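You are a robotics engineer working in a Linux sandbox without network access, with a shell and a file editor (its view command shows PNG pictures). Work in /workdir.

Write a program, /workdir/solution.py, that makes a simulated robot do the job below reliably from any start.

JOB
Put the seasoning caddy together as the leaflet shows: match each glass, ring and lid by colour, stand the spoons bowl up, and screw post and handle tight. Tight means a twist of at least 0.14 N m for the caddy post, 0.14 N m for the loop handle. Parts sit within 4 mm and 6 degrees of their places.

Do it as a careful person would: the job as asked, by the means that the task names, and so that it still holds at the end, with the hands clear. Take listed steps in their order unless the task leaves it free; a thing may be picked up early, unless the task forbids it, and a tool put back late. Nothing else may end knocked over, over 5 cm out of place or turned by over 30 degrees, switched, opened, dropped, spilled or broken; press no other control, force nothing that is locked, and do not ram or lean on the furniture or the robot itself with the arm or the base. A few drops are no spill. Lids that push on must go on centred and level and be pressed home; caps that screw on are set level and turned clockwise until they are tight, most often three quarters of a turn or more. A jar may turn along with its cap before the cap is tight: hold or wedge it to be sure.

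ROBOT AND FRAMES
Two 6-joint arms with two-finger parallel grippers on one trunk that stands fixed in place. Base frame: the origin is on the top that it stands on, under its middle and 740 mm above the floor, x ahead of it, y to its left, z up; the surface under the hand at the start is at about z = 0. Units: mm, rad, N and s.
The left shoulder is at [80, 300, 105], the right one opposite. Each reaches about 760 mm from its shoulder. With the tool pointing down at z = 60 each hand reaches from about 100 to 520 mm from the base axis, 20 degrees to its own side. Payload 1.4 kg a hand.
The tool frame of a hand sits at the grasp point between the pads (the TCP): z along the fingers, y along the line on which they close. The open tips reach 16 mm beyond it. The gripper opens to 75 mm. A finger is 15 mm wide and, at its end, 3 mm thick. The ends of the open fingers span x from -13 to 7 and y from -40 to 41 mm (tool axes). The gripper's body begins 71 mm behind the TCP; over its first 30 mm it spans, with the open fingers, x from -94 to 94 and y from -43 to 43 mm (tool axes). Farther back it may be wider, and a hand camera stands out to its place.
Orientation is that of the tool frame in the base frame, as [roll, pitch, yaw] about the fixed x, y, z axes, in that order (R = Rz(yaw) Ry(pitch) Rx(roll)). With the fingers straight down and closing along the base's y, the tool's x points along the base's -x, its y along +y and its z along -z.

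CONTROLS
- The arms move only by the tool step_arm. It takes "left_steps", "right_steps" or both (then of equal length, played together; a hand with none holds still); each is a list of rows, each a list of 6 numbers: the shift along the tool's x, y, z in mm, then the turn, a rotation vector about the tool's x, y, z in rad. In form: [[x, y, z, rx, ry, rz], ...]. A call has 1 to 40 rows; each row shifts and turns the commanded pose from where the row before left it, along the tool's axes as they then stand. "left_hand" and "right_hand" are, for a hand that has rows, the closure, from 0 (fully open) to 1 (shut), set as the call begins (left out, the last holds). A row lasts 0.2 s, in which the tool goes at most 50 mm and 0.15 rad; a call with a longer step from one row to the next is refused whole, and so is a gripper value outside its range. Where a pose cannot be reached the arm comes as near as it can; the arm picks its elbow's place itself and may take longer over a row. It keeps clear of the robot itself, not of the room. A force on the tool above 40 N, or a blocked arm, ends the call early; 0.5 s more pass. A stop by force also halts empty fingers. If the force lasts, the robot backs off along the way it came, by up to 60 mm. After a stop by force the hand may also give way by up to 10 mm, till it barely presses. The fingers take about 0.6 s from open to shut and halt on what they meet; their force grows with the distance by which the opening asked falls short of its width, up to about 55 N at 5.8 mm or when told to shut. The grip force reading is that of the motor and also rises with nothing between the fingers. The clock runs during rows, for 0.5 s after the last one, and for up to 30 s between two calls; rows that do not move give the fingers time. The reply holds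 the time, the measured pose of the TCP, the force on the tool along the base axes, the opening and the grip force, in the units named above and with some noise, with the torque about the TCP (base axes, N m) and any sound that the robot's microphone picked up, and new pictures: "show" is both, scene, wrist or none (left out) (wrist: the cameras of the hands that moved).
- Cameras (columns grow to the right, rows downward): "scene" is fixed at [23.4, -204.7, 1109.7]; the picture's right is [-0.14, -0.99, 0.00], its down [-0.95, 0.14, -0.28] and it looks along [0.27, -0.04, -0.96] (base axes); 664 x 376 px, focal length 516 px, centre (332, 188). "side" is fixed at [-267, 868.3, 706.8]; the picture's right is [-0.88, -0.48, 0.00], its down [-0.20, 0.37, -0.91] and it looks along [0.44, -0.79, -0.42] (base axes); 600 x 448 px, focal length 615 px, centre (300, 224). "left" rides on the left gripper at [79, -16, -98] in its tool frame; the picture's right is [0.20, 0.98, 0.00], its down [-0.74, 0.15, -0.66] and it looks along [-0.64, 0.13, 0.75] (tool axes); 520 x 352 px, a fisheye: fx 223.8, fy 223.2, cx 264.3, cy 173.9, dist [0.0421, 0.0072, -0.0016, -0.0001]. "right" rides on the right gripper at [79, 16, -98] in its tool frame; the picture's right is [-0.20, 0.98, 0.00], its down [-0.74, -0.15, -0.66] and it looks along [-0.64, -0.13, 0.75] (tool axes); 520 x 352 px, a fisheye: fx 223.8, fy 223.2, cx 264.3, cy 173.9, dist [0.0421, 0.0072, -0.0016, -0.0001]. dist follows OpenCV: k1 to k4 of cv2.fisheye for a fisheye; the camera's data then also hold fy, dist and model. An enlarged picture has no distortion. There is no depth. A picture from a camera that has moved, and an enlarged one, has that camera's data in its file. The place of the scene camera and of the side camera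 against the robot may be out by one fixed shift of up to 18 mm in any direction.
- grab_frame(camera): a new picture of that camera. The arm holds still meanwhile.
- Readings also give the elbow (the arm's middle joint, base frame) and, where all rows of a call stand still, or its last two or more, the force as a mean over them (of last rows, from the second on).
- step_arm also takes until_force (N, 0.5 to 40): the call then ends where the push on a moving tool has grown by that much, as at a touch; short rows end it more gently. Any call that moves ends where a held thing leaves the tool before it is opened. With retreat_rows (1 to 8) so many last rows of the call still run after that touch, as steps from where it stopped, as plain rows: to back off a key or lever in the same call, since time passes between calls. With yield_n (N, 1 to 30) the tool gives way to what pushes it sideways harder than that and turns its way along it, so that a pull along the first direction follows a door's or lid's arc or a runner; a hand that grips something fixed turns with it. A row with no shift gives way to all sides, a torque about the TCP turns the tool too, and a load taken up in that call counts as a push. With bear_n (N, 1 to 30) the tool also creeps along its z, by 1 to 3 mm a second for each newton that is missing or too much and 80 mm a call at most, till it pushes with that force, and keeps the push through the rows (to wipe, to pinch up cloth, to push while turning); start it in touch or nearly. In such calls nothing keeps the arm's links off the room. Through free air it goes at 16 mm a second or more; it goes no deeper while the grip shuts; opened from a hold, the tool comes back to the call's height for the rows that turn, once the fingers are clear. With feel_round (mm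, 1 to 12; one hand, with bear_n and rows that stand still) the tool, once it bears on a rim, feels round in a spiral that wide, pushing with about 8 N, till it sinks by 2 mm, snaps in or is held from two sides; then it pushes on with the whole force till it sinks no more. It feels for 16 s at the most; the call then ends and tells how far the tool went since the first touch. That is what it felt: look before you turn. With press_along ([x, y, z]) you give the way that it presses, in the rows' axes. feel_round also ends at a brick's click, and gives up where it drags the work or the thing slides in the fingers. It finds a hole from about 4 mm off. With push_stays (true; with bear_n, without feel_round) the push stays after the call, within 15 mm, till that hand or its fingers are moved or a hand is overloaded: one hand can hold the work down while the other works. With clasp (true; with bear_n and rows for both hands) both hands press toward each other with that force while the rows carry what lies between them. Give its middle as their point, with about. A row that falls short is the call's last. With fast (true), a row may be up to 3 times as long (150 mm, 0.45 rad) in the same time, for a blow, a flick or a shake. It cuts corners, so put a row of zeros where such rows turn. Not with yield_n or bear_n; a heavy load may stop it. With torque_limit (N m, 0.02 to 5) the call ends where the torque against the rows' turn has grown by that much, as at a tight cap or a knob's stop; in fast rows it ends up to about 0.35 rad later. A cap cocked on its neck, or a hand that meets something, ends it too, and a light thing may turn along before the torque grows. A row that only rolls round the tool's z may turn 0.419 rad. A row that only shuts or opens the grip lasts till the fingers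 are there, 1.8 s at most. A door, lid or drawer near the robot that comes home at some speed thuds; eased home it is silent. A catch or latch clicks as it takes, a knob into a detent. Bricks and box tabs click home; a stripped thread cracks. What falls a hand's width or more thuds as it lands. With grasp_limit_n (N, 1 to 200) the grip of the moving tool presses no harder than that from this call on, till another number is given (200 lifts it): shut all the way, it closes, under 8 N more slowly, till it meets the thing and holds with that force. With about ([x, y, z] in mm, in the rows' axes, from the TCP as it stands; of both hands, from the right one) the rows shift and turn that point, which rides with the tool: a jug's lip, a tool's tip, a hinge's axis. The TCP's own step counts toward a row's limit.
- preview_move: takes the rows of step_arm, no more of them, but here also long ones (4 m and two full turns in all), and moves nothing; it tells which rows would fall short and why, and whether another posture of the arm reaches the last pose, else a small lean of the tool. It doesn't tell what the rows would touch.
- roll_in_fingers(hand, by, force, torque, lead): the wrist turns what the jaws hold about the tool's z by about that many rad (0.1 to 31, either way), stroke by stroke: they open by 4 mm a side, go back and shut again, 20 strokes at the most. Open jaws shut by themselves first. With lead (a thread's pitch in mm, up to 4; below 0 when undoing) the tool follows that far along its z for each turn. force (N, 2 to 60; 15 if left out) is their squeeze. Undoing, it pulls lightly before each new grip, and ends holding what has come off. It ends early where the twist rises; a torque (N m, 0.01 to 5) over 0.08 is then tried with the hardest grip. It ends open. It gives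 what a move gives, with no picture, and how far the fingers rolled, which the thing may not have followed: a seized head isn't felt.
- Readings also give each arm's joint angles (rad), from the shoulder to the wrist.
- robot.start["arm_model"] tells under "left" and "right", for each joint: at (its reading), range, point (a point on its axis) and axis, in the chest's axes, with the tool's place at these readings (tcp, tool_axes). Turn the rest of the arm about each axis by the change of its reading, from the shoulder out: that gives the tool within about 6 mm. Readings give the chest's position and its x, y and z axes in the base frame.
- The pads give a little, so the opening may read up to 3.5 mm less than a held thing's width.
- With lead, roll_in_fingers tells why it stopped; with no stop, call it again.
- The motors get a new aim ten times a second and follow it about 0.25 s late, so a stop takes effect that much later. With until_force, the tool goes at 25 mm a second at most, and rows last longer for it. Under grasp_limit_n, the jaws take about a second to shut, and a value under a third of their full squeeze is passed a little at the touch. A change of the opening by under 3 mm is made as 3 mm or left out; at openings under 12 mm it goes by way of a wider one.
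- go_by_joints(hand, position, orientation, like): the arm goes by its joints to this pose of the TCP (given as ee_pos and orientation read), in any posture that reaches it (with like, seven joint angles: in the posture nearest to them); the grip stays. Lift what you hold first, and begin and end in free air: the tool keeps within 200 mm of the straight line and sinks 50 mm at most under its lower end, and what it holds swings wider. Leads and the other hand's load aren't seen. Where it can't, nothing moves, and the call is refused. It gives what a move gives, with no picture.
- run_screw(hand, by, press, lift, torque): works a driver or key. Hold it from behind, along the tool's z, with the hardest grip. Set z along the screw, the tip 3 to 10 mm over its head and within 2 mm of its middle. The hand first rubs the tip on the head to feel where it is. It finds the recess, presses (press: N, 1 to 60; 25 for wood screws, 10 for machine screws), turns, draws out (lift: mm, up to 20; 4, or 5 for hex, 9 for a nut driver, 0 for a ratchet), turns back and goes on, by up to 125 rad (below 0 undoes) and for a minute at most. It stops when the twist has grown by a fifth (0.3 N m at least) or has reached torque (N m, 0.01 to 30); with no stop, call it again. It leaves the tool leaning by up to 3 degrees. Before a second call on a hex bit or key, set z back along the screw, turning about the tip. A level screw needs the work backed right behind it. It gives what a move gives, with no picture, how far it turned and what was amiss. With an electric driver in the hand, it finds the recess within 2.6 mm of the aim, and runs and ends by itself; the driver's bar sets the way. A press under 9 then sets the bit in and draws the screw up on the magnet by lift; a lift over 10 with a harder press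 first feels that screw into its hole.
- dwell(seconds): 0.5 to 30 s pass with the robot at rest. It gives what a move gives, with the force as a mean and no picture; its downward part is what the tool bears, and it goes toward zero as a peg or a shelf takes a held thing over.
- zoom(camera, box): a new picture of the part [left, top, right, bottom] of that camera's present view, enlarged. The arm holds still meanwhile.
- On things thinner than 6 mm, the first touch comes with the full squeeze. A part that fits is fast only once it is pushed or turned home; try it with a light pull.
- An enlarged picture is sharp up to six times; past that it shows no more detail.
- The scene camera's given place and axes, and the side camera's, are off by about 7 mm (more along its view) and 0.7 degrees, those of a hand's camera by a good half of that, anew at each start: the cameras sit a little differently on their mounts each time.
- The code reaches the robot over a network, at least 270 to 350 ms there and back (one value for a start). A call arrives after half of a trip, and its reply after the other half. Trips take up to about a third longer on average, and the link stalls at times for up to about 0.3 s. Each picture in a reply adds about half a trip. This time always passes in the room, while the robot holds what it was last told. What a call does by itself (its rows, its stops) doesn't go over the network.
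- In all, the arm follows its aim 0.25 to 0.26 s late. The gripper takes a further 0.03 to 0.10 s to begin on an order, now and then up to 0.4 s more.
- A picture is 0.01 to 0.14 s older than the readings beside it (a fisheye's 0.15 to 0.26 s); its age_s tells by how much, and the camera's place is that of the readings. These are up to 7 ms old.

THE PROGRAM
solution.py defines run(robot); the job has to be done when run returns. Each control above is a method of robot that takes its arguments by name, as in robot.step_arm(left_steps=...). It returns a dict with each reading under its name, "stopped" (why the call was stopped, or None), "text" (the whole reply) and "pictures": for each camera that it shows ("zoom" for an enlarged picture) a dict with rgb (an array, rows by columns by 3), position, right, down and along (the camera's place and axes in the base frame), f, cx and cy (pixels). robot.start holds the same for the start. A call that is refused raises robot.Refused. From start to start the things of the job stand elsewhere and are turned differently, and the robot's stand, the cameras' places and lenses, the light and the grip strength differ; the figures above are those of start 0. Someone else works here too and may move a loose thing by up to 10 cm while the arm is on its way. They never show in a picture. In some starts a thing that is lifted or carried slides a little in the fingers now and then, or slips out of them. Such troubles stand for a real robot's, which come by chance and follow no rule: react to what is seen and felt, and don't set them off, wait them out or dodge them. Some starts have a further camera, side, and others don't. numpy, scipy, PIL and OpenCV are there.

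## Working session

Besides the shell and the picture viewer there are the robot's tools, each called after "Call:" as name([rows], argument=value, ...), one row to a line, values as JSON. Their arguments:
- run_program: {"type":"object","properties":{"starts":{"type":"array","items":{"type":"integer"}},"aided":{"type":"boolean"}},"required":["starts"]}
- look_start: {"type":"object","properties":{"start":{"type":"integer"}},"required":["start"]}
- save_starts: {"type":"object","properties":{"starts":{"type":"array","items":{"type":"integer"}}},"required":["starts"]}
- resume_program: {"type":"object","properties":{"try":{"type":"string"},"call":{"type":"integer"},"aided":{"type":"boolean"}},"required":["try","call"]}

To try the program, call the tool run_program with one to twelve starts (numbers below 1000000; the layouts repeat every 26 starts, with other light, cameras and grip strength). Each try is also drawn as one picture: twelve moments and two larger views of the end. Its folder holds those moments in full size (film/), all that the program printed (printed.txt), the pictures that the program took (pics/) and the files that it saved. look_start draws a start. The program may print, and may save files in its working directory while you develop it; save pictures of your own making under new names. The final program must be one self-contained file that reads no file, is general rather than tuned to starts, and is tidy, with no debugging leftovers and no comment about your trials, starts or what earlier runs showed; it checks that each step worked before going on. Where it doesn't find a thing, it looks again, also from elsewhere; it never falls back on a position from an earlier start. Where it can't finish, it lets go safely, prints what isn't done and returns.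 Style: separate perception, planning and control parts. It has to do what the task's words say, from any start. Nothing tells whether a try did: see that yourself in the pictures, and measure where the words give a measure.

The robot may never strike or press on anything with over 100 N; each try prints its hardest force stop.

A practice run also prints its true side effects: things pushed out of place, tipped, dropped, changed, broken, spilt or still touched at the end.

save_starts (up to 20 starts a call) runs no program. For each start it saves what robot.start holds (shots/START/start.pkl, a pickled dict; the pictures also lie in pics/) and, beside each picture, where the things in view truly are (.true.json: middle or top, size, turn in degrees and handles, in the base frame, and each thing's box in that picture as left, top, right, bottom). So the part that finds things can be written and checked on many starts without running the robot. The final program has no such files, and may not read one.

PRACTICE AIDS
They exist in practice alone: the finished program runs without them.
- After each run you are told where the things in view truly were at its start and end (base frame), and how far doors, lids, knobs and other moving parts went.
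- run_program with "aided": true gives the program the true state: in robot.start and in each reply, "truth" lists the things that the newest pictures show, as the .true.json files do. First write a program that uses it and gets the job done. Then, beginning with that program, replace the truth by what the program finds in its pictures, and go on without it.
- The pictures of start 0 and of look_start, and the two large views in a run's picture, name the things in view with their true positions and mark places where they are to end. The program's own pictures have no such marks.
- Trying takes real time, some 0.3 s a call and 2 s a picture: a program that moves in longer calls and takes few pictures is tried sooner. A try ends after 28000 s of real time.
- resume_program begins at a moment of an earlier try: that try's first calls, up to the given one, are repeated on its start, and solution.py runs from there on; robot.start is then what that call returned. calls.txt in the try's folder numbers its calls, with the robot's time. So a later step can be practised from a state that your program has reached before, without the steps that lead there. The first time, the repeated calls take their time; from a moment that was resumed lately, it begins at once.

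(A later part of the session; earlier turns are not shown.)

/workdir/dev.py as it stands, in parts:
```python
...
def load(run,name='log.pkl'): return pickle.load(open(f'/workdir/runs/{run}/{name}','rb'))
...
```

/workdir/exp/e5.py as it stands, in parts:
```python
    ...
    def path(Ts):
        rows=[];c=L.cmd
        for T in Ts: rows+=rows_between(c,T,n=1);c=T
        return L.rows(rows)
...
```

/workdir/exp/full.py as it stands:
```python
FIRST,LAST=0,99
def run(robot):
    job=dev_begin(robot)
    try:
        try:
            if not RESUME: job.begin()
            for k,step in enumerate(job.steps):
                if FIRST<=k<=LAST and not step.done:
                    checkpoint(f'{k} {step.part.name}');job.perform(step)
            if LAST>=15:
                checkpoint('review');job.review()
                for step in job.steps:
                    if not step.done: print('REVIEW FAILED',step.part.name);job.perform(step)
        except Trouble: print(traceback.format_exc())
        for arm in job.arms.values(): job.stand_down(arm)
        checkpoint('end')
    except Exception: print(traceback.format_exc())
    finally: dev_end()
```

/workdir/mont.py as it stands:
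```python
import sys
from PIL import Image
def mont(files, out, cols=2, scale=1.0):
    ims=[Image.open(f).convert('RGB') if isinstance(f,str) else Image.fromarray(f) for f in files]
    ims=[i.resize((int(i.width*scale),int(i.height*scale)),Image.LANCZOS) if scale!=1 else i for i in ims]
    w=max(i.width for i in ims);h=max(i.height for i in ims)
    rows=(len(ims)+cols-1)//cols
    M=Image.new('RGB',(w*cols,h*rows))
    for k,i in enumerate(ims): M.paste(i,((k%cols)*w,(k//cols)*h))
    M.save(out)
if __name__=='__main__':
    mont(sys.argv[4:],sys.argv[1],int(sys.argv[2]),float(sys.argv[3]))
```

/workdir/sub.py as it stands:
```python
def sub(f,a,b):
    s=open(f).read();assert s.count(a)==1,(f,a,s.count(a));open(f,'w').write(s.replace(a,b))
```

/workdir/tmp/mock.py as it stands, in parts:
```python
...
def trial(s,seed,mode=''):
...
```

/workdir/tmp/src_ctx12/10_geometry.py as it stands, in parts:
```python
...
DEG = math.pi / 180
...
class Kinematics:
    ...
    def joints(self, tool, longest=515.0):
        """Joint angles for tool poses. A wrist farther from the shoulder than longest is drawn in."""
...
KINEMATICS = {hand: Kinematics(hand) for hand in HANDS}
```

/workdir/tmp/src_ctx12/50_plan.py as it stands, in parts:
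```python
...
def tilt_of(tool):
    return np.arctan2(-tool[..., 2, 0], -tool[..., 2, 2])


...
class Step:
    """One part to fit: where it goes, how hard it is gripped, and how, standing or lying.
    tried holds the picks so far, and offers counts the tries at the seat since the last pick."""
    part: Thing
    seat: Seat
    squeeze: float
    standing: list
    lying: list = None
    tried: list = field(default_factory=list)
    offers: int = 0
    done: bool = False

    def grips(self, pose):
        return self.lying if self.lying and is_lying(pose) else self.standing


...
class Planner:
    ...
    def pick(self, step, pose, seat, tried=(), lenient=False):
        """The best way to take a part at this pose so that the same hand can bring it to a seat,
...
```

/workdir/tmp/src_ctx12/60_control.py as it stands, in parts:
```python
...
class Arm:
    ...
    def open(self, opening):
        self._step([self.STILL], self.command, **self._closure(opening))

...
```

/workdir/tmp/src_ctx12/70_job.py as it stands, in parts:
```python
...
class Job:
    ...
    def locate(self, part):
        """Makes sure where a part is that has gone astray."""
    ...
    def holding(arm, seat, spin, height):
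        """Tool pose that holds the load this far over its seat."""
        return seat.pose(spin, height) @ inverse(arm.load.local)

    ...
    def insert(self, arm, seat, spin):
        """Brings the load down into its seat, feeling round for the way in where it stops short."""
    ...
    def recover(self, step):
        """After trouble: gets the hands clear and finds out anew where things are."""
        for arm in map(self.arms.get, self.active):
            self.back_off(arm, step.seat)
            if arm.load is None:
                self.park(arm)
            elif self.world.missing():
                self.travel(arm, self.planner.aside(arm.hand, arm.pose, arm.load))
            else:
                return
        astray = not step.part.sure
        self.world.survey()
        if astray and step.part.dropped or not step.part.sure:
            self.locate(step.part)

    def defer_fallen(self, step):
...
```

```bash
cd /workdir; sed -n 250,568p src/40_world.py
```

```text
        for name in (*HANDS, "scene"):
            picture = robot.start["pictures"][name]
            self.lenses[name], self.tones[name] = Lens.of(picture), table_tone(picture["rgb"])
            if name == "scene":
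                camera = Body(name, None, None, picture_pose(picture))
                self.cameras[name] = self.estimate.add(camera, spread(14, 18, 0.7 * DEG))
                continue
            tool = self.tools[name] = self.estimate.add(
                Tool(name, read_pose(robot.start, name)),
                np.diag(np.r_[Tool.OFFSET_SPREAD, Tool.SAG_SPREAD]**2))
            self.mounts[name] = inverse(tool.reading) @ picture_pose(picture)
            self.cameras[name] = self.estimate.add(Body(name, None, tool, self.mounts[name]),
                                                   spread(3.5, slant=0.35 * DEG))
        self.things, self.clutter = [], 0.0
        self.enlargement = int(np.clip(round(
            self.cameras["scene"].pose[2, 3] / self.lenses["scene"].focal[0] / 1.1), 2, 4))
        self.foot = self._new("foot", FOOT)
        self.frame = self._new("ring frame", FRAME, 2 * math.pi, 0.1)
        self.rack = self._new("spoon rack", RACK, math.pi)
        self.stand = self._new("stand", STAND, math.pi)
        self.leaflet = self._new("leaflet", LEAFLET, 120 * DEG, quality=0.3)
        self.lids = {name: self._new(f"{name} lid", lid_shape(colour), 0, 0.02, 0.42, 138 * DEG, 0.45)
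                     for name, colour in COLOURS.items()}
        self.glasses = {name: self._new(f"{name} glass", glass_shape(colour), 0, 0.2, 0.35, 88 * DEG)
                        for name, colour in COLOURS.items()}
        self.post = self._new("post", POST, 0, 0.1, 0.4, 90 * DEG)
        self.handle = self._new("loop handle", HANDLE, math.pi, 0.06, 0.4, 97 * DEG)
        self.spoons = [self._new(f"spoon {k + 1}", SPOON, math.pi, 0.01, 0.52, 90 * DEG)
                       for k in range(4)]
        self.small_parts = [self.post, self.handle, *self.spoons]

    def _new(self, *details, **more):
        self.things.append(self.estimate.add(Thing(*details, **more), spread(0)))
        return self.things[-1]

    def put(self, thing, parent, local, covariance, play):
        self.estimate.put(thing, parent, local, covariance)
        thing.play, thing.found, thing.sure = play, True, True

    # ---- pictures ---------------------------------------------------------------------

    def _view(self, name, picture):
        if name in HANDS:
            tool = self.tools[name]
            tool.reading = picture_pose(picture) @ inverse(self.mounts[name])
            joints = tool.kinematics.joints(tool.reading)
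            travel = np.minimum(np.abs(joints - tool.joints_at_last_look), 1.0)
            tool.joints_at_last_look = joints
            drift = (0.025 * DEG)**2 + (0.15 * DEG)**2 * travel
            self.estimate.loosen(tool, np.diag(np.r_[drift, np.zeros(6)]))
        return View(picture["rgb"], Lens.of(picture), table_tone(picture["rgb"], self.tones[name]),
                    self.cameras[name].pose[2, :3])

    def wide_view(self, hand):
        return self._view(hand, self.robot.grab_frame(camera=hand)["pictures"][hand])

    def close_view(self, hand, bodies):
        """An enlarged picture that takes in the bodies wherever they may well be."""
        lens, pixels = self.lenses[hand], []
        for body in bodies:
            pose, covariance = self.estimate.expect(body, self.cameras[hand])
            slack = 10 + 2.5 * math.sqrt(np.trace(covariance[:3, :3]))
            points = apply(pose, body.shape.points)
            pixels += [lens.project(points + slack * np.array(way)) for way in
                       ((1, 0, 0), (-1, 0, 0), (0, 1, 0), (0, -1, 0))]
        pixels = np.clip(np.vstack(pixels), 0, lens.size)
        middle = (pixels.min(axis=0) + pixels.max(axis=0)) / 2
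        half = np.clip(np.ptp(pixels, axis=0).max() / 2, 85, 150)
        middle = np.clip(middle, half, lens.size - half)
        area = [int(value) for value in (*(middle - half), *(middle + half))]
        return self._view(hand, self.robot.zoom(camera=hand, box=area)["pictures"]["zoom"])

    def scene_view(self):
        """The scene camera's picture, made sharper over the work area by enlarged tiles."""
        picture = self.robot.grab_frame(camera="scene")["pictures"]["scene"]
        lens, camera, factor = Lens.of(picture), self.cameras["scene"].pose, self.enlargement
        mosaic = cv2.resize(picture["rgb"], None, fx=factor, fy=factor, interpolation=cv2.INTER_CUBIC)
        sharp = Lens(lens.focal * factor, lens.centre * factor, lens.size * factor)
        pixels = lens.project(apply(inverse(camera), grid(*self.WORK_AREA, 30.0)))
        pixels, tile = pixels[lens.shows(pixels)], lens.size // factor
        origin = pixels.min(axis=0).astype(int) if len(pixels) else 0
        for cell in np.unique((pixels - origin) // tile, axis=0):
            corner = np.minimum(origin + cell * tile, lens.size - tile)
            zoom = self.robot.zoom(camera="scene", box=[int(v) for v in (*corner, *(corner + tile))])
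            paste_tile(mosaic, sharp, zoom["pictures"]["zoom"])
        return View(mosaic, sharp, table_tone(picture["rgb"]), camera[2, :3])

    def _scene(self, name, things):
        """The things and what the camera sees of the robot, as (shape, pose in camera axes) pairs."""
        to_camera = inverse(self.cameras[name].pose)
        others = [(thing.shape, to_camera @ thing.pose) for thing in things if thing.found]
        if name in HANDS:
            tool = inverse(self.cameras[name].local)
            return others + [(fingers_shape(self.openings[name]), tool), (PALM, tool)]
        return others + [(link, to_camera) for hand in HANDS for link in arm_shapes(hand, self.tools[hand].pose)]

    # ---- measuring --------------------------------------------------------------------

    def calibrate_camera(self, hand):
        """Finds how the hand's camera sits on its mount from the outline of the fingers."""
        camera = self.cameras[hand]
        fingers = Body("fingers", fingers_shape(self.openings[hand]), self.tools[hand])
        view = self.close_view(hand, [fingers])
        pose, covariance = self.estimate.expect(fingers, camera)
        fit = fit_shape(view, fingers.shape, pose, covariance, [(PALM, pose)])
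        if fit.quality > 0.3:
            self.estimate.take_in(fingers, camera, fit)
        return fit.quality > 0.3

    def _disturbance(self, name, view, thing):
        """What may have shifted since it was last seen, each with its play, and the covariance
        that a disturbance of that size adds to the view of a thing."""
        matrix = self.estimate.relative(thing, self.cameras[name])[1]
        loose = [(member, member.play) for member in thing.chain()]
        if name in HANDS and thing.chain()[-1].parent is not self.tools[name]:
            loose.append((self.tools[name], np.diag([(0.06 * DEG)**2] * 6 + [0] * 6)))
        loose = [(member, play) for member, play in loose if member not in view.settled]
        return loose, sum(matrix[:, m.slot] @ play @ matrix[:, m.slot].T for m, play in loose)

    def measure(self, name, view, thing):
        """Fits a thing near where it is expected; tells whether it is there, or None if that
        place is out of sight."""
        camera = self.cameras[name]
        others = self._scene(name, [other for other in self.things if other is not thing])
        pose, covariance = self.estimate.expect(thing, camera)
        loose, extra = self._disturbance(name, view, thing)
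        if thing.dangling:
            fit = fit_stick(view, thing.shape, pose, covariance + 0.5**2 * extra, others,
                            inverse(camera.local) @ shift(*GRIP_POINT))
        else:
            fit = fit_shape(view, thing.shape, pose, covariance + 0.8**2 * extra, others)
            if loose and fit.information is not None and fit.quality < thing.quality + 0.25:
                wider = fit_shape(view, thing.shape, pose, covariance + 5**2 * extra, others)
                fit = wider if wider.quality > fit.quality + 0.05 else fit
        if fit.information is None:
            return None
        if fit.quality < thing.quality:
            return False
        size = max(self.DISTURBANCES, key=lambda case: case[1] + self.estimate.likelihood(
            thing, camera, fit, case[0]**2 * extra))[0]
        for member, play in loose:
            self.estimate.loosen(member, size**2 * play)
            view.settled.add(member)
        self.estimate.take_in(thing, camera, fit)
        thing.sure = True
        return True

    def look(self, hand, *things):
        """Takes one picture and tells for each thing whether it is where it was expected. A dangling
        thing is measured only in a picture of its own."""
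        view = self.close_view(hand, things)
        return [None if thing.dangling and len(things) > 1 else self.measure(hand, view, thing)
                for thing in things]

    def _best_match(self, name, view, thing, area):
        """The best fit of a thing within an area, its rough pose and the covariance of its resting
        there; None unless edges, colours and surroundings all speak for it."""
        camera = self.cameras[name].pose
        known = [other for other in self.things if other.sure and thing not in other.chain()]
        others = self._scene(name, known)
        supports = [(other.shape, other.pose) for other in known
                    if thing.dropped and not other.held and other is not self.leaflet]
        plates = [(BASE_PLATE, shift(*arm.base[:2])) for arm in KINEMATICS.values()]
        plates += [(LEAFLET_BASE, self.leaflet.pose)] * self.leaflet.found
        fresh = view.without(others + [(shape, inverse(camera) @ pose) for shape, pose in plates if thing.dropped],
                             self.clutter if name == "scene" and thing in self.small_parts else 0.0)
        best, best_score = None, 0.0
        for place, unrest in thing.candidates(fresh, camera, area, supports):
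            pose, middle = inverse(camera) @ place, apply(place, thing.shape.centre)
            ruled_out = any(norm(middle - old) < 20 for old in thing.ruled_out)
            in_view = view.lens.shows(view.lens.project(apply(pose, thing.shape.points))).mean()
            if (in_view < 1 or norm(pose[:3, 3]) > 550) if name in HANDS else ruled_out:
                continue
            sight = np.r_[inverse(pose)[:3, 3] * 0.008, 0, 0, 0]
            covariance = unrest + np.outer(sight, sight) + resting(
                thing, place, max(5, thing.shape.radius / 10), 1, 0.5 * DEG, 7 * DEG)
            fit = fit_shape(view, thing.shape, pose, covariance, others)
            if is_lying(place) and fit.quality > 0.25:
                again = fit_shape(view, thing.shape, fit.pose, covariance, others)
                fit = again if again.quality > fit.quality + 0.1 else fit
            colour = colour_agreement(fresh, thing.shape, fit.pose, others)
            around = background_agreement(view, thing.shape, fit.pose, others, (fit.quality - 0.2) * (in_view == 1))
            overlap = min(shape.distance(apply(inverse(other) @ fit.pose, thing.shape.points)).min()
                          for shape, other in others)
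            score = fit.quality + min(colour, 0.5) + 0.5 * around - 0.5 * ruled_out
            if (min(fit.quality, around) > thing.quality and colour > thing.colour and score > best_score
                    and (overlap > -6 or supports)):
                best, best_score = (fit, place, unrest), score
            if best_score > 1.6 and not thing.dropped:
                break
        return best

    def search(self, name, view, thing):
        """Seeks a thing: close to its last place if it was seen there, round that place if it has one,
        and then anywhere."""
        areas = [np.clip(thing.middle[:2, None] + [-stray, stray], *np.hsplit(np.array(self.WORK_AREA), 2))
                 for stray in [60] * thing.sure + [220] * thing.found + [np.inf]]
        match = next(filter(None, (self._best_match(name, view, thing, area) for area in areas)), None)
        if match:
            fit, place, unrest = match
            play = resting(thing, place, 1.0, 0.3, 0.5 * DEG, 1.5 * DEG) if is_lying(place) else ON_TABLE
            self.put(thing, None, place, unrest + resting(thing, place, 60, 0.15, 0.1 * DEG, 0.5), play)
            self.estimate.take_in(thing, self.cameras[name], fit)
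            self.estimate.loosen(thing, 0.5 * unrest + 4 * play * thing.dropped)
            if thing is self.frame.parent:
                self.estimate.loosen(self.frame, spread(0, yaw=12 * DEG))
        return bool(match)

    def identify(self, hand, thing):
        """Looks for a thing on its holder or, if it is loose, seeks it afresh with this hand's camera."""
        if thing.parent is not None:
            return bool(self.look(hand, *thing.chain()[::-1])[-1])
        view = self.close_view(hand, [thing])
        return (self.search(hand, view, thing) or self.measure(hand, view, thing)
                or self.search(hand, self.wide_view(hand), thing))

    def rule_out(self, thing):
        """A thing is not where it was thought to be."""
        thing.ruled_out.append(thing.middle)
        self.estimate.hand_over(thing, None)
        thing.sure, thing.dropped = False, True

    def table_span(self):
        """The range of y over which the table is known to go, from what stands on it."""
        reach = np.concatenate([apply(thing.pose, thing.shape.extent)[:, 1]
                                for thing in (self.rack, self.stand, self.leaflet)])
        return reach.min(), reach.max()

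    def missing(self):
        return [thing for thing in self.things if not thing.sure and not thing.held]

    def seek(self, name, view):
        """Searches a picture for all that is missing, unless it may yet be on its holder.
        The small parts come on their holders."""
        for thing in self.missing():
            if thing.parent is None and (thing.found or thing not in self.small_parts):
                self.search(name, view, thing)
        if self.stand.found and not self.post.found:
            far = math.copysign(STAND_PLACE, self.stand.pose[0, 0])
            for thing, place in ((self.post, -far), (self.handle, far)):
                self.put(thing, self.stand, shift(place, 0, STAND_TOP) @ turn("z", math.pi / 2),
                         spread(2.5, 0.4, 0.3 * DEG, 3 * DEG if thing.yaw_range else 0), ON_TABLE)
        if self.rack.found and not self.spoons[0].found:
            for spoon, place in zip(self.spoons, RACK_HOLES):
                self.put(spoon, self.rack, shift(place, 0, RACK_FLOOR) @ turn("z", math.pi / 2),
                         spread(1.5, 0.4, 3 * DEG, 6 * DEG), IN_HOLE)

    def survey(self, name="scene"):
        """Checks all that stands on the table in a camera's view, and seeks what is missing."""
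        first = not any(thing.found for thing in self.things)
        view = self.scene_view() if name == "scene" else self.wide_view(name)
        for thing in self.things:
            if thing.sure and thing.parent is None and self.measure(name, view, thing) is False:
                thing.sure = name in HANDS
        self.seek(name, view)
        if first:
            rest = view.without(self._scene(name, self.things)).maps[MIRROR]
            self.clutter = cv2.dilate(cv2.erode(rest, np.ones((9, 9))), np.ones((19, 19)))

    # ---- gripping and letting go ------------------------------------------------------

    def gripped(self, hand, thing, grip):
        """The fingers have shut on a thing: it is now midway between them and, in a square grip,
        along their pads."""
        if thing.parent in (self.rack, self.stand):
            thing.home = thing.parent, thing.local
        tool = self.tools[hand]
        local = inverse(tool.pose) @ thing.pose
        pinch = apply(local, grip.point)
        if grip.square:
            axis = unit(local[:3, 2] * [1, 0, 1])
            axes = np.c_[np.cross([0, 1, 0], axis), [0, 1, 0], axis]
            yaw = yaw_of(axes.T @ local[:3, :3])
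            yaw -= wrap(yaw, math.pi / 2) * (grip.along is not None)
            local[:3, :3] = axes @ turn("z", yaw)[:3, :3]
        local[:3, 3] += pinch * [1, 0, 1] - apply(local, grip.point)
        carry, loose = adjoint(inverse(local) @ shift(*pinch * [1, 0, 1])), 1 if grip.square else 4
        known, play = (carry @ np.diag(np.square(scatter)) @ carry.T + spread(0, yaw=yaw * bool(thing.yaw_range))
                       for scatter, yaw in (([0.8, 0.3, 0.8, 0.5 * loose * DEG, 1.5 * DEG, 0], 1.5 * DEG),
                                            ([0.8, 0.1, 1.2, 0.3 * loose * DEG, 1.5 * DEG, 0], 0.5 * DEG)))
        self.put(thing, tool, local, known, play)
        tool.payload, thing.ruled_out = thing.mass, []

    def let_go(self, hand, thing, seat):
        """The fingers have opened: the thing is expected to have settled into its seat."""
        self.estimate.hand_over(thing, seat.base)
        if seat.base is None:
            thing.play, thing.dropped = spread(1.0, slant=1.5 * DEG), True
            self.estimate.loosen(thing, thing.play)
            if seat.rights_part:
                self.put(thing, None, seat.outcome, spread(8.0, 0.3), ON_TABLE)
        else:
            proud = np.clip(thing.local[2, 3] - seat.place[2], 0, THREAD_START) * seat.threaded
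            self.put(thing, seat.base, shift(*seat.place) @ shift(z=proud) @ turn("z", yaw_of(thing.local)),
                     2 * seat.play, seat.play)
        self.tools[hand].payload = 0.0

    @staticmethod
    def secured(thing):
        """A thing has been seen in its seat: it may still turn there, but hardly shift."""
        thing.play = np.diag(np.diag(thing.play) * [0.1, 0.1, 0.1, 0.1, 0.1, 1.0])

    def lose(self, hand, thing, seat):
        """A thing has slipped out of the fingers: into its seat, if it was over it, or onto the table."""
        x, y = thing.pose[:2, 3]
        over_seat = seat is not None and norm(seat.position[:2] - [x, y]) < 10
        local = (shift(*seat.place) @ turn("z", yaw_of(thing.pose) - yaw_of(seat.base.pose)) if over_seat
                 else shift(x, y) @ turn("z", yaw_of(thing.pose)))
        self.put(thing, seat.base if over_seat else None, local,
                 spread(2.0, 3.0, 3 * DEG, 10 * DEG * bool(thing.yaw_range)),
                 seat.play if over_seat else ON_TABLE)
        self.tools[hand].payload, thing.sure, thing.dropped = 0.0, False, True

    def screwed(self, thing, angle):
        """A thing on a thread has been turned clockwise by this angle."""
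        thing.local = thing.local @ shift(z=-THREAD_PITCH * angle / (2 * math.pi)) @ turn("z", -angle)
        self.estimate.loosen(thing, spread(0.1, 0.3, 0.1 * DEG, 4 * DEG * bool(thing.yaw_range)))
        self.estimate.loosen(self.foot, spread(0.5, 0))
        self.estimate.loosen(self.frame, spread(0, yaw=0.5 * DEG))
```

```bash
cd /workdir; grep -l "layouts.pkl" tmp/*.py *.py; sed -n 60,120p tmp/mock.py; for r in 033_start13 033_start15 034_start17; do echo == $r; cat runs/$r/printed.txt; done; cat src/60_control.py
```

```text
tmp/layouts.py
tmp/mock.py
    def survey(name="scene"):
        if not done: fill(w,LAY[s],rng,20*(seed>0));done.append(1)
    w.survey=survey
    def shut(arm,part,grip,sq): arm.close(sq);r.open[arm.hand]=grip.width-1;arm._step([arm.STILL],arm.command)
    job.shut=shut
    for a in job.arms.values():
        a.press=lambda pose,f,a=a:a.follow([pose],25.,until_force=f)
        a.STIFFNESS=1e9;a.FRICTION_BAND=a.FRICTION_BAND*0
    w.identify=lambda h,t:look(h,t)[0]
    job.begin();line=[];ok=True
    for step in job.steps:
        r.step=step;r.worst=99;n=len(LOG);t0=time.time();p=step.part
        if 'n' in mode and p.parent is None and rng.random()<.5: nudge(job,p,rng)
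        if 'f' in mode and p.lying:
            old=p.pose
            for _ in range(200):
                c=old[:2,3]+rng.uniform(0,.8)*(w.foot.pose[:2,3]-old[:2,3])+rng.normal(size=2)*30
                q=shift(*c)@turn('z',rng.uniform(0,6.3))@p.slanted(p.lying)
                if gaps(apply(q,p.shape.points)[None],0.,job.planner.obstacles(p)+ROBOT_PARTS)[0]>10: w.put(p,None,q,spread(.1),ON_TABLE);p.sure=False;break
        try: job.perform(step)
        except Exception as e: LOG.append(traceback.format_exc() if not isinstance(e,Trouble) else 'FAIL '+str(e));ok=False
        pk=' '.join(f'{t.hand[0]}{t.tilt/DEG:.0f}'+(f'/{t.grip.point[2]:.0f}w{t.grip.width:.0f}c{t.cost:.0f}' if p.lying and 'f' in mode else '') for t in step.tried);sw=[l[6:] for l in LOG[n:] if l.startswith('swing')]
        tr=sorted(set(l for l in LOG[n:] if l.startswith(('Trouble','Traceback'))))
        if 'f' not in mode or p.lying: line.append(f"{''.join(x[0] for x in p.name.split())}:{pk} g{r.worst:.0f}"+(r.note if r.worst<3.5 else '')+(' '+sw[0].replace('  ',' ') if sw and 'v' in mode else '')+(f' {tr} at {p.pose[:3,3]}' if tr else ''))
        if not ok:
            for a in job.arms.values():
                if a.load: a.load=None;a.tool.payload=0
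            w.put(p,step.seat.base,shift(*step.seat.place),spread(.1),IN_HOLE)
            for h in HANDS: r.pose[h]=job.arms[h].command=w.tools[h].reading=w.tools[h].reading_for(job.planner.parking(h));job.parked.add(h)
    r.step=step;r.worst=99;job.review();[job.stand_down(a) for a in job.arms.values()];line.append('rev g%.0f'%r.worst)
    _print(s,seed,'OK' if ok else 'FAIL','t%.0f'%r.clock,' | '.join(line),flush=True)
    return job
if __name__=='__main__':
    for seed in eval(sys.argv[2]):
        for s in eval(sys.argv[1]): trial(s,seed,sys.argv[3] if len(sys.argv)>3 else '')
== 033_start13
Trouble: the white lid has slipped out of the fingers.
Trouble: the loop handle stops 7 mm short of its place.
The caddy is assembled.
== 033_start15
Trouble: the yellow lid stops 7 mm short of its place.
The caddy is assembled.
== 034_start17
Trouble: the yellow lid stops 7 mm short of its place.
Trouble: the yellow lid stops 7 mm short of its place.
Trouble: the spoon 4 is not seen where it should be.
Trouble: the spoon 1 has slipped out of the fingers.
The caddy is assembled.


# ======================================================================================
# Control
# ======================================================================================

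EMPTY = 2.5


class OutOfReach(Trouble):
    """The arm could not get to a pose."""


def pose_distance(first, second):
    """Distance between poses in mm, with a turn counted by its arc at the arm's length."""
    step = step_between(first, second)
    return math.hypot(norm(step[:3]), 300 * norm(step[3:]))


class Arm:
    """Drives one arm. Poses given to it are true ones; command is the pose that the motors aim
    at, in terms of the readings."""

    FRICTION_BAND = np.array([0.22, 0.55, 0.5, 0.35, 0.3, 0.3]) * DEG
    STIFFNESS = np.array([100.0, 110.0, 110.0, 18.0, 14.0, 14.0])
    STILL = [0.0] * 6

    def __init__(self, robot, world, hand):
        self.robot, self.world, self.hand = robot, world, hand
        self.tool, self.reply = world.tools[hand], robot.start
        self.command, self.load, self.grip, self.bearing = self.tool.reading, None, None, 0.0

    @property
    def pose(self):
        return self.tool.pose

    @property
    def opening(self):
        return self.reply[f"{self.hand}_opening"]

    def _step(self, rows, command, **options):
        """Plays rows that end at this command; gives the reason if they were cut short."""
        try:
            self.reply = self.robot.step_arm(**{f"{self.hand}_steps": rows}, **options)
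        except self.robot.Refused as refusal:
            raise Trouble(f"a move of the {self.hand} arm was refused: {refusal}") from refusal
        self.tool.reading = read_pose(self.reply, self.hand)
        self.world.openings[self.hand] = self.opening
        stopped = self.reply["stopped"] or ("out of reach" in self.reply["text"] and "out of reach")
        self.command = self.tool.reading if stopped else command
        return stopped

    def _drive(self, commands, may_stop=False, persist=True, **options):
        """Sends the rows that lead through these commands; tells whether a touch or twist that
        was asked for stopped them. From a joint's limit it goes on once; any other stop is trouble."""
        longest = np.array([48.0, 0.145]) * (3 if options.get("fast") else 1)
        kinematics, path = self.tool.kinematics, [self.command]
        for command in commands:
            start = path[-1]
            step = step_between(start, kinematics.tool(kinematics.limited(command, 0.5 * DEG)))
            count = max(1, math.ceil((norm(step.reshape(2, 3)) / longest).max()))
            path += [start @ twist(step * (k + 1) / count) for k in range(count)]
        for first in range(0, len(path) - 1, 40):
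            pairs = list(zip(path[first:first + 40], path[first + 1:]))
            rows = [step_between(*pair).round(5).tolist() for pair in pairs]
            stopped = self._step(rows, pairs[-1][1], **options)
            if stopped and "on the row's line" in self.reply["text"]:
                passed = [blend(*pair, share) for pair in pairs for share in np.linspace(0, 1, 9)]
                self.command = min(passed, key=lambda pose: pose_distance(pose, self.tool.reading))
            if self.load is not None and self.opening < EMPTY:
                raise Trouble(f"the {self.load.name} has slipped out of the fingers")
            if stopped == "out of reach" and persist:
                reached = np.argmin([pose_distance(pose, self.command) for pose, _ in pairs])
                return self._drive(path[first + reached + 1:], may_stop, False, **options)
            if stopped and not (may_stop and "asked" in stopped):
                kind = OutOfReach if stopped == "out of reach" else Trouble
                raise kind(f"the {self.hand} arm was stopped: {stopped}")
            if stopped:
                return True
        return False

    def _closure(self, opening):
        return {f"{self.hand}_hand": float(np.clip(1 - opening / 75, 0, 1))}

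    def _command_for(self, pose, push=0.0):
        """The command under which the springy arm rests at a pose, carrying its load, bearing down
        as it is to and pushing straight down with this much more."""
        kinematics, weight = self.tool.kinematics, self.tool.payload - (self.bearing + push) / 9.81
        joints = kinematics.joints(self.tool.reading_for(pose))
        load = kinematics.weight_torques(joints, weight) - kinematics.weight_torques(joints, 0)
        return kinematics.tool(joints - load / self.STIFFNESS)

    def _timed(self, poses, speed, steady=False):
        """Commands, one for each row, along a path; unless steady, it starts and ends gently."""
        path = [self.command] + [self._command_for(pose) for pose in poses]
        lengths = [pose_distance(*pair) + 1e-6 for pair in zip(path, path[1:])]
        along = np.r_[0, np.cumsum(lengths)]
        count = math.ceil(along[-1] / (0.2 * speed) + 0.5)
        clock = np.arange(1, count + 1) / count
        progress = clock if steady else clock - 0.4 * np.sin(2 * math.pi * clock) / (2 * math.pi)
        places = np.interp(progress * along[-1], along, np.arange(len(path)))
        index = np.minimum(places.astype(int), len(lengths) - 1)
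        return [blend(path[k], path[k + 1], place - k) for k, place in zip(index, places)]

    def _tremor(self, command, rows):
        """Commands that shake the joints less and less, which takes out their friction."""
        kinematics = self.tool.kinematics
        swings = 2.4 * (1 - np.arange(rows + 1) / rows) * (-1)**np.arange(rows + 1)
        return list(kinematics.tool(kinematics.joints(command) + np.outer(swings, self.FRICTION_BAND)))

    def follow(self, poses, speed=150.0, steady=False, **options):
        """Moves along true poses at about this speed (mm/s)."""
        return self._drive(self._timed(poses, speed, steady), **options)

    def settle(self, poses, tolerance, speed=60.0, tries=2, rows=8, **options):
        """Moves along the poses and comes to rest exactly at the last one. Where the arm rests
        tells what it is really aiming at."""
        tip = GRIP_POINT if self.load is None else self.load.local[:3, 3]
        for attempt in range(tries):
            approach = [] if attempt else self._timed(poses, speed)
            try:
                self._drive(approach + self._tremor(self._command_for(poses[-1]), rows), **options)
            except OutOfReach:
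                if pose_distance(self.pose, poses[-1]) > 20:
                    raise
                self.follow(poses[-1:], 60.0)
                return
            error = apply(self.pose, tip) - apply(poses[-1], tip)
            self.command = blend(self.command, self._command_for(self.pose), 0.8 if norm(error) > 2 else 0.6)
            if norm(error[:2]) < tolerance and abs(error[2]) < 2.5:
                break

    def lower(self, pose):
        """Goes down to a pose, ready to stop at a touch, and makes up for the arm's trailing."""
        self.follow([shift(z=-1.5) @ pose], 25.0, until_force=12)
        trailing = self.pose[2, 3] - pose[2, 3]
        if trailing > 2.5:
            self._drive([shift(z=-min(trailing, 6)) @ self.command])

    def press(self, pose, force):
        """Goes down to a pose and pushes on from there, until it meets this force."""
        below = shift(z=-3) @ pose
        pushing = [self._command_for(below, push) for push in np.linspace(0, 6 + 1.5 * force, 8)[1:]]
        self._drive(self._timed([pose, below], 25.0) + pushing, until_force=force, may_stop=True)

    def wiggle(self, pose, radius, push):
        """Pushes down while circling round a pose, to find a hole or to free a jam."""
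        share = np.linspace(0, 1, 19)
        angle, out = 6 * math.pi * share, radius * np.minimum(1, 2.5 * np.minimum(share + 0.1, 1 - share))
        self._drive([self._command_for(place @ pose, push)
                     for place in shift(out * np.cos(angle), out * np.sin(angle))])

    def bear_down(self, pose, force):
        """Leans on what the fingers hold at this pose with about this force, until relax."""
        self.bearing = force
        self.follow([pose], 80.0)

    def relax(self):
        """Stops pushing on whatever the tool is touching."""
        self.bearing = 0.0
        if pose_distance(self.command, self.tool.reading) > 4:
            self._drive([blend(self.command, self.tool.reading, share) for share in (0.5, 0.9)])

    def open(self, opening):
        self._step([self.STILL], self.command, **self._closure(opening))

    def still_holds(self):
        """Lets the fingers go on shutting and tells whether anything is between them."""
        self.open(0.0)
        return self.opening >= EMPTY

    def close(self, force):
        """Shuts the fingers with this force and gives the width between them."""
        self._step([self.STILL], self.command, grasp_limit_n=force, **self._closure(0))
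        return self.opening
```

```bash
cd /workdir; cat tmp/layouts.py; cat dev.py | head -30; cat build.py | head -60; ls shots
```

```text
exec(open('dev.py').read())
out={}
for s in range(13):
    st=pickle.load(open(f'shots/{s}/start.pkl','rb'))
    class R: start=st
    w=World(R());p=st['pictures']['scene'];l=Lens.of(p)
    v=View(cv2.resize(p['rgb'],None,fx=2,fy=2,interpolation=cv2.INTER_CUBIC),Lens(l.focal*2,l.centre*2,l.size*2),table_tone(p['rgb']))
    ok=w.search('scene',v,w.leaflet)
    T={}
    for f in glob.glob(f'shots/{s}/pics/*.true.json'):
        for t in json.load(open(f))['things']: T[(t['name'],tuple(t['centre']))]=t
    out[s]=dict(things=list(T.values()),leaflet=w.leaflet.pose if ok else None)
    print(s,len(T),ok,w.leaflet.pose[:3,3],round(yaw_of(w.leaflet.pose)/DEG),'cam',np.array(p['position']))
pickle.dump(out,open('tmp/layouts.pkl','wb'))
print([ (t['name'],t['centre'],t['yaw']) for t in out[0]['things']])
import pickle,glob,time,sys,json
from mont import mont
def loadsrc(g,upto='99'):
    for f in sorted(glob.glob('/workdir/src/*.py')):
        if f.split('/')[-1][:2]<=upto: exec(compile(open(f).read(),f,'exec'),g)
def load(run,name='log.pkl'): return pickle.load(open(f'/workdir/runs/{run}/{name}','rb'))
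loadsrc(globals())
np.set_printoptions(precision=2, suppress=True, linewidth=170)
def truth(r,name): return [t for t in r['truth'] if name in t['name']]
def overlay(view,items,scene=(),scale=1,flip=False):
    im=cv2.resize(view.rgb,None,fx=scale,fy=scale,interpolation=cv2.INTER_CUBIC)
    for shape,pose in items:
        e=visible_edges(view,shape,pose,[s for s in scene if s[0] is not shape])
        if not len(e.points): continue
        o,w=match_edges(view,e,1.3)
        for p,ww,oo in zip(e.pixels,w,o): cv2.circle(im,tuple((p*scale*16-8).astype(int)),12,(255,0,255) if ww>.06 and abs(oo)<1.2 else (0,0,0),-1,cv2.LINE_AA,4)
    return im[::-1,::-1].copy() if flip else im
def mkview(p): return View(p['rgb'],Lens.of(p),table_tone(p['rgb']))
from scipy.spatial import cKDTree
def bundle(items,make,g,free,rounds=5,tol=2.5):
    """items: dicts view,pose,prior(cov),exp(pose),scene,arg"""
    for rd in range(rounds):
        acc={};ng=len(free);H=np.eye(ng)*.05;B=np.zeros(ng);back=[];res=[];t=max(1.3,tol*.75**rd)
        for it in items:
            v=it['view'];sh=make(g,it.get('arg'));e=visible_edges(v.lens,sh,it['pose'],it['scene'],3)
            s,w=match_edges(v,e,t);J=np.c_[edge_motion(v.lens,e,it['pose']),np.ones(len(s))];G=[]
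            def disp(sh2):
                e2=visible_edges(v.lens,sh2,it['pose'],it['scene'],1.)
                d,j=cKDTree(np.c_[e2.pixels,e2.normals*6]).query(np.c_[e.pixels,e.normals*6])
                return np.where(d<2.5,((e2.pixels[j]-e.pixels)*(e.normals+e2.normals[j])/2).sum(1),np.nan)
"""python3 build.py final | dev [exp file] [checkpoint file]"""
import sys,glob,base64,zlib
s=''.join(open(f).read() for f in sorted(glob.glob('/workdir/src/*.py')))
if sys.argv[1]=='dev':
    s+=open('/workdir/devhooks.py').read()
    ck=[a for a in sys.argv[2:] if a.endswith('.pkl')]
    s+='RESUME=%r\n'%(base64.b64encode(zlib.compress(open(ck[0],'rb').read())).decode() if ck else None)
    s+=open(([a for a in sys.argv[2:] if a.endswith('.py')]+['/workdir/exp/full.py'])[0]).read()
open('/workdir/solution.py','w').write(s);compile(s,'solution.py','exec');print(len(s.splitlines()),'lines')
0
1
10
11
12
13
14
15
16
17
18
19
2
20
21
22
23
24
3
4
5
6
7
8
9
```

```bash
cd /workdir; sed -i 's/range(13)/range(25)/' tmp/layouts.py; cp tmp/layouts.pkl tmp/layouts13.pkl; python3 tmp/layouts.py 2>&1 | tail -14 | cut -c1-200
cat > tmp/mock2.py <<'EOF'
exec(open('tmp/mock.py').read().split("if __name__")[0])
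_ins=Job.insert
def ins(self,arm,seat,spin):
    if seat.base is not None:
        p=self.holding(arm,seat,spin,0);k=KINEMATICS[arm.hand];q=self.planner.joints(arm.hand,p)
        m=np.minimum(q-k.LOW,k.HIGH-q)/DEG
        OUT.append(f"{''.join(x[0] for x in arm.load.name.split())}{arm.hand[0]}:t{tilt_of(p)/DEG:.0f}m{m.min():.0f}j{m.argmin()}")
    return _ins(self,arm,seat,spin)
Job.insert=ins
_p=_print
for s in eval(sys.argv[1]):
    OUT=[];_print=lambda *a,**k:None
    trial(s,0);_p(s,' '.join(OUT),flush=True)
EOF
(timeout 560 python3 tmp/mock2.py "[13,15,17,19,21,23,0,2,4]" > tmp/m2a.txt 2>&1 &  timeout 560 python3 tmp/mock2.py "[14,16,18,20,22,24,1,3,8]" > tmp/m2b.txt 2>&1; wait); cat tmp/m2a.txt tmp/m2b.txt
```

```text
Traceback (most recent call last):
  File "/workdir/tmp/layouts.py", line 7, in <module>
    v=View(cv2.resize(p['rgb'],None,fx=2,fy=2,interpolation=cv2.INTER_CUBIC),Lens(l.focal*2,l.centre*2,l.size*2),table_tone(p['rgb']))
TypeError: View.__init__() missing 1 required positional argument: 'up'
Traceback (most recent call last):
  File "/workdir/tmp/mock2.py", line 13, in <module>
    trial(s,0);_p(s,' '.join(OUT),flush=True)
    ~~~~~^^^^^
  File "<string>", line 69, in trial
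  File "/workdir/src/70_job.py", line 349, in begin
    self.world.survey()
    ~~~~~~~~~~~~~~~~~^^
  File "<string>", line 61, in survey
KeyError: 13
Traceback (most recent call last):
  File "/workdir/tmp/mock2.py", line 13, in <module>
    trial(s,0);_p(s,' '.join(OUT),flush=True)
    ~~~~~^^^^^
  File "<string>", line 69, in trial
  File "/workdir/src/70_job.py", line 349, in begin
    self.world.survey()
    ~~~~~~~~~~~~~~~~~^^
  File "<string>", line 61, in survey
KeyError: 14
```

```bash
cd /workdir; sed -i "s/table_tone(p\['rgb'\]))/table_tone(p['rgb']),np.array(picture_pose(p))[2,:3])/" tmp/layouts.py; python3 tmp/layouts.py 2>&1 | tail -14 | cut -c1-200
(timeout 500 python3 tmp/mock2.py "[13,15,17,19,21,23,0,2,4]" > tmp/m2a.txt 2>&1 &  timeout 500 python3 tmp/mock2.py "[14,16,18,20,22,24,1,3,8]" > tmp/m2b.txt 2>&1; wait); cat tmp/m2a.txt tmp/m2b.txt
```

```text
12 16 True [487.63 -81.44   0.01] 8 cam [ -46.2 -233.6 1056.3]
13 16 True [514.87 -73.74   0.01] -6 cam [ 171.3  222.6 1087.3]
14 16 True [542.06 -44.42   0.01] 1 cam [-66.   -5.5 621.5]
15 16 True [521.15 155.82   0.  ] -6 cam [ 369.5  429.9 1373.9]
16 16 True [ 451.34 -221.16    0.  ] -5 cam [ 455.9  -51.7 1082.3]
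17 16 True [545.83  14.77   0.  ] 4 cam [ 565.7  426.7 1410.4]
18 16 True [536.47 -90.71   0.01] 1 cam [ 445.8 -232.6 1061.5]
19 16 True [544.06  72.45  -0.  ] -2 cam [ 293.5  236.8 1109.7]
20 16 True [552.29  83.61   0.  ] -5 cam [ 350.1 -446.  1391. ]
21 16 True [516.42 -38.44   0.  ] 0 cam [ 334.3  -53.9 1516. ]
22 16 False [0. 0. 0.] 0 cam [-69.   -2.8 617.6]
23 16 True [525.75  56.36   0.  ] 8 cam [ 618.1  110.2 1061.8]
24 16 True [524.25 100.63   0.  ] 3 cam [ 318.7 -278.1 1112.5]
[('caddy foot', [305.0, -187.0, 40.0], -81.0), ('chilli flakes glass', [455.0, -298.0, 38.0], -88.0), ('red lid', [505.0, -460.0, 15.0], -60.0), ('seasoning spoon', [267.0, -598.0, 63.0], -95.0), ('su
13 rfl:t15m36j3 pl:t20m35j3 ggl:t15m27j3 rgr:t30m35j3 wgr:t20m37j3 ygl:t25m47j3 glr:t30m40j3 rlr:t20m28j3 wlr:t20m32j3 yll:t20m34j3 lhl:t25m27j3
15 rfl:t15m35j3 pl:t20m34j3 ggr:t20m35j3 rgr:t25m31j3 wgr:t20m39j3 ygl:t25m48j3 gll:t50m45j2 rlr:t20m32j3 wlr:t15m27j3 yll:t-20m19j3 lhl:t25m27j3
17 rfl:t15m35j3 pl:t20m34j3 ggr:t20m33j3 rgr:t25m28j3 wgr:t20m39j3 ygl:t30m54j2 glr:t25m34j3 rlr:t20m31j3 wlr:t15m26j3 ylr:t50m54j2 lhl:t25m27j3
19 rfl:t15m35j3 pl:t20m34j3 ggr:t25m39j3 rgr:t25m29j3 wgr:t20m37j3 ygl:t25m48j3 gll:t20m32j3 rlr:t20m30j3 wlr:t20m33j3 ylr:t35m52j3 lhl:t25m27j3
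21 rfl:t20m39j3 pl:t20m32j3 ggr:t25m39j3 rgr:t30m28j3 wgr:t20m39j3 ygl:t30m54j3 glr:t30m40j3 rlr:t20m28j3 wlr:t20m32j3 yll:t15m26j3 lhl:t25m25j3
23 rfl:t20m38j3 pl:t20m31j3 ggl:t25m27j3 rgr:t35m28j3 wgr:t25m45j3 ygl:t20m40j3 gll:t25m38j3 rlr:t25m34j3 wlr:t20m31j3 yll:t15m26j3 lhl:t30m33j3
0 rfr:t25m45j2 pl:t40m38j2 ggr:t15m35j3 rgr:t10m24j3 ygr:t20m29j3 wgr:t30m38j2 ylr:t15m28j3 glr:t15m28j3 rlr:t20m34j3 wlr:t15m26j3 lhl:t50m43j2
2 rfl:t15m33j3 pl:t20m32j3 ggr:t25m39j3 rgr:t30m30j3 wgr:t20m39j3 ygr:t45m39j3 glr:t25m32j3 rlr:t20m29j3 wlr:t20m32j3 yll:t-10m11j5 lhl:t25m26j3
4 rfr:t25m51j3 pl:t35m40j2 ygl:t25m38j3 ggr:t15m31j3 rgr:t30m28j3 wgr:t30m47j2 ylr:t30m46j3 glr:t15m25j3 rlr:t20m34j3 wlr:t15m28j3 lhl:t45m44j2
14 rfl:t20m39j3 pl:t20m31j3 ggl:t35m32j3 rgr:t30m27j3 wgr:t20m36j3 ygl:t30m54j3 gll:t40m61j3 rlr:t25m34j3 wlr:t20m31j3 ylr:t25m34j3 lhl:t30m32j3
16 rfr:t20m44j3 pl:t25m33j3 ygl:t20m36j3 ggr:t5m24j3 rgr:t30m26j3 wgr:t25m40j2 ylr:t15m28j3 glr:t15m28j3 rlr:t15m28j3 wlr:t15m26j3 lhl:t35m37j3
18 rfl:t20m40j3 pl:t15m25j3 ggl:t30m34j3 rgr:t30m29j3 wgr:t20m39j3 ygl:t25m47j3 glr:t25m32j3 rlr:t20m28j3 wlr:t20m32j3 yll:t15m27j3 lhl:t25m26j3
20 rfl:t15m35j3 pl:t20m34j3 ggr:t20m33j3 rgr:t35m37j3 wgr:t20m40j3 ygl:t25m46j3 glr:t25m35j3 rlr:t20m30j3 wlr:t15m27j3 yll:t15m28j3 lhl:t25m27j3
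Traceback (most recent call last):
  File "/workdir/tmp/mock2.py", line 13, in <module>
    trial(s,0);_p(s,' '.join(OUT),flush=True)
    ~~~~~^^^^^
  File "<string>", line 89, in trial
  File "/workdir/src/70_job.py", line 363, in review
    for pose in self.planner.overviews(hand):
                ~~~~~~~~~~~~~~~~~~~~~~^^^^^^
  File "/workdir/src/50_plan.py", line 568, in overviews
    yield self.clearest(hand, poses @ attitude(0.0, 20 * DEG), 75.0)
          ~~~~~~~~~~~~~^^^^^^^^^^^^^^^^^^^^^^^^^^^^^^^^^^^^^^^^^^^^^
  File "/workdir/src/50_plan.py", line 515, in clearest
    gap = self.clearance(hand, poses, opening, self.obstacles(), load)
  File "/workdir/src/50_plan.py", line 306, in clearance
    return np.min([table.min(axis=-1), gaps(true, radii, obstacles), 2 * own - 2], axis=0)
                                       ~~~~^^^^^^^^^^^^^^^^^^^^^^^^
  File "/workdir/src/50_plan.py", line 47, in gaps
    near = norm(centres - apply(pose, shape.centre)) < shape.radius + radii + enough
                          ~~~~~^^^^^^^^^^^^^^^^^^^^
  File "/workdir/src/10_geometry.py", line 84, in apply
    return np.asarray(points, float) @ np.swapaxes(pose[..., :3, :3], -1, -2) + (
                                                   ~~~~^^^^^^^^^^^^^
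TypeError: 'NoneType' object is not subscriptable
```

```bash
cd /workdir; cat > tmp/edit25.py <<'EOF'
from sub import sub
sub('src/70_job.py','''        if astray and step.part.dropped or not step.part.sure:
            self.locate(step.part)
''','''        step.misses += astray
        if astray and (step.part.dropped or step.misses > 1) or not step.part.sure:
            self.locate(step.part)
''')
sub('src/50_plan.py','''    tried holds the picks so far, and offers counts the tries at the seat since the last pick."""''','''    tried holds the picks so far, offers counts the tries at the seat since the last pick, and
    misses how often the part was not where it was expected."""''')
sub('src/50_plan.py','''    offers: int = 0
''','''    offers: int = 0
    misses: int = 0
''')
EOF
cat sub.py; python3 -c "import sys;sys.path.insert(0,'/workdir');exec(open('tmp/edit25.py').read())" && python3 build.py dev; cat ov.sh sp.sh; cat exp/full.py
```

```text
def sub(f,a,b):
    s=open(f).read();assert s.count(a)==1,(f,a,s.count(a));open(f,'w').write(s.replace(a,b))
2754 lines
#!/bin/bash
# compact overview of runs: ./ov.sh 028
for d in runs/$1_start*; do echo "--- $d"; grep -E '^(BIAS|DROPPED|Trouble|FAILED|REVIEW|WIGGLE|JOLTED|Traceback|real time|== checkpoint (end|review))' $d/log.txt | cut -c1-130; done
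#!/bin/bash
# sp.sh run from_call to_call: spoon lines of a log
awk -v a=$2 -v b=$3 '{ if (match($0,/\[[0-9]+\] /)) n=substr($0,RSTART+1,RLENGTH-3)+0; else if (match($0,/at call [0-9]+/)) n=substr($0,RSTART+8,RLENGTH-8)+0; if (n>=a && n<=b) print }' runs/$1/log.txt | grep -v -E "measure (left|right|scene) (foot|.* lid|spoon rack|ring frame|stand|leaflet): (ok|hid)|the force on the tool changed|^offset|^width|^grip error|SOUND" | sed -E 's/ +/ /g; s/\[ /[/g; s/ \]/]/g; s/measure //; s/ok q/q/; s/ c \[.* a \[[^]]*\]//; s/q ([0-9.]+ ){5,}/q … /' | cut -c1-${W:-150} | uniq -c | sed -E 's/^ +1 //'
FIRST,LAST=0,99
def run(robot):
    job=dev_begin(robot)
    try:
        try:
            if not RESUME: job.begin()
            for k,step in enumerate(job.steps):
                if FIRST<=k<=LAST and not step.done:
                    checkpoint(f'{k} {step.part.name}');job.perform(step)
            if LAST>=15:
                checkpoint('review');job.review()
                for step in job.steps:
                    if not step.done: print('REVIEW FAILED',step.part.name);job.perform(step)
        except Trouble: print(traceback.format_exc())
        for arm in job.arms.values(): job.stand_down(arm)
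        checkpoint('end')
    except Exception: print(traceback.format_exc())
    finally: dev_end()
```

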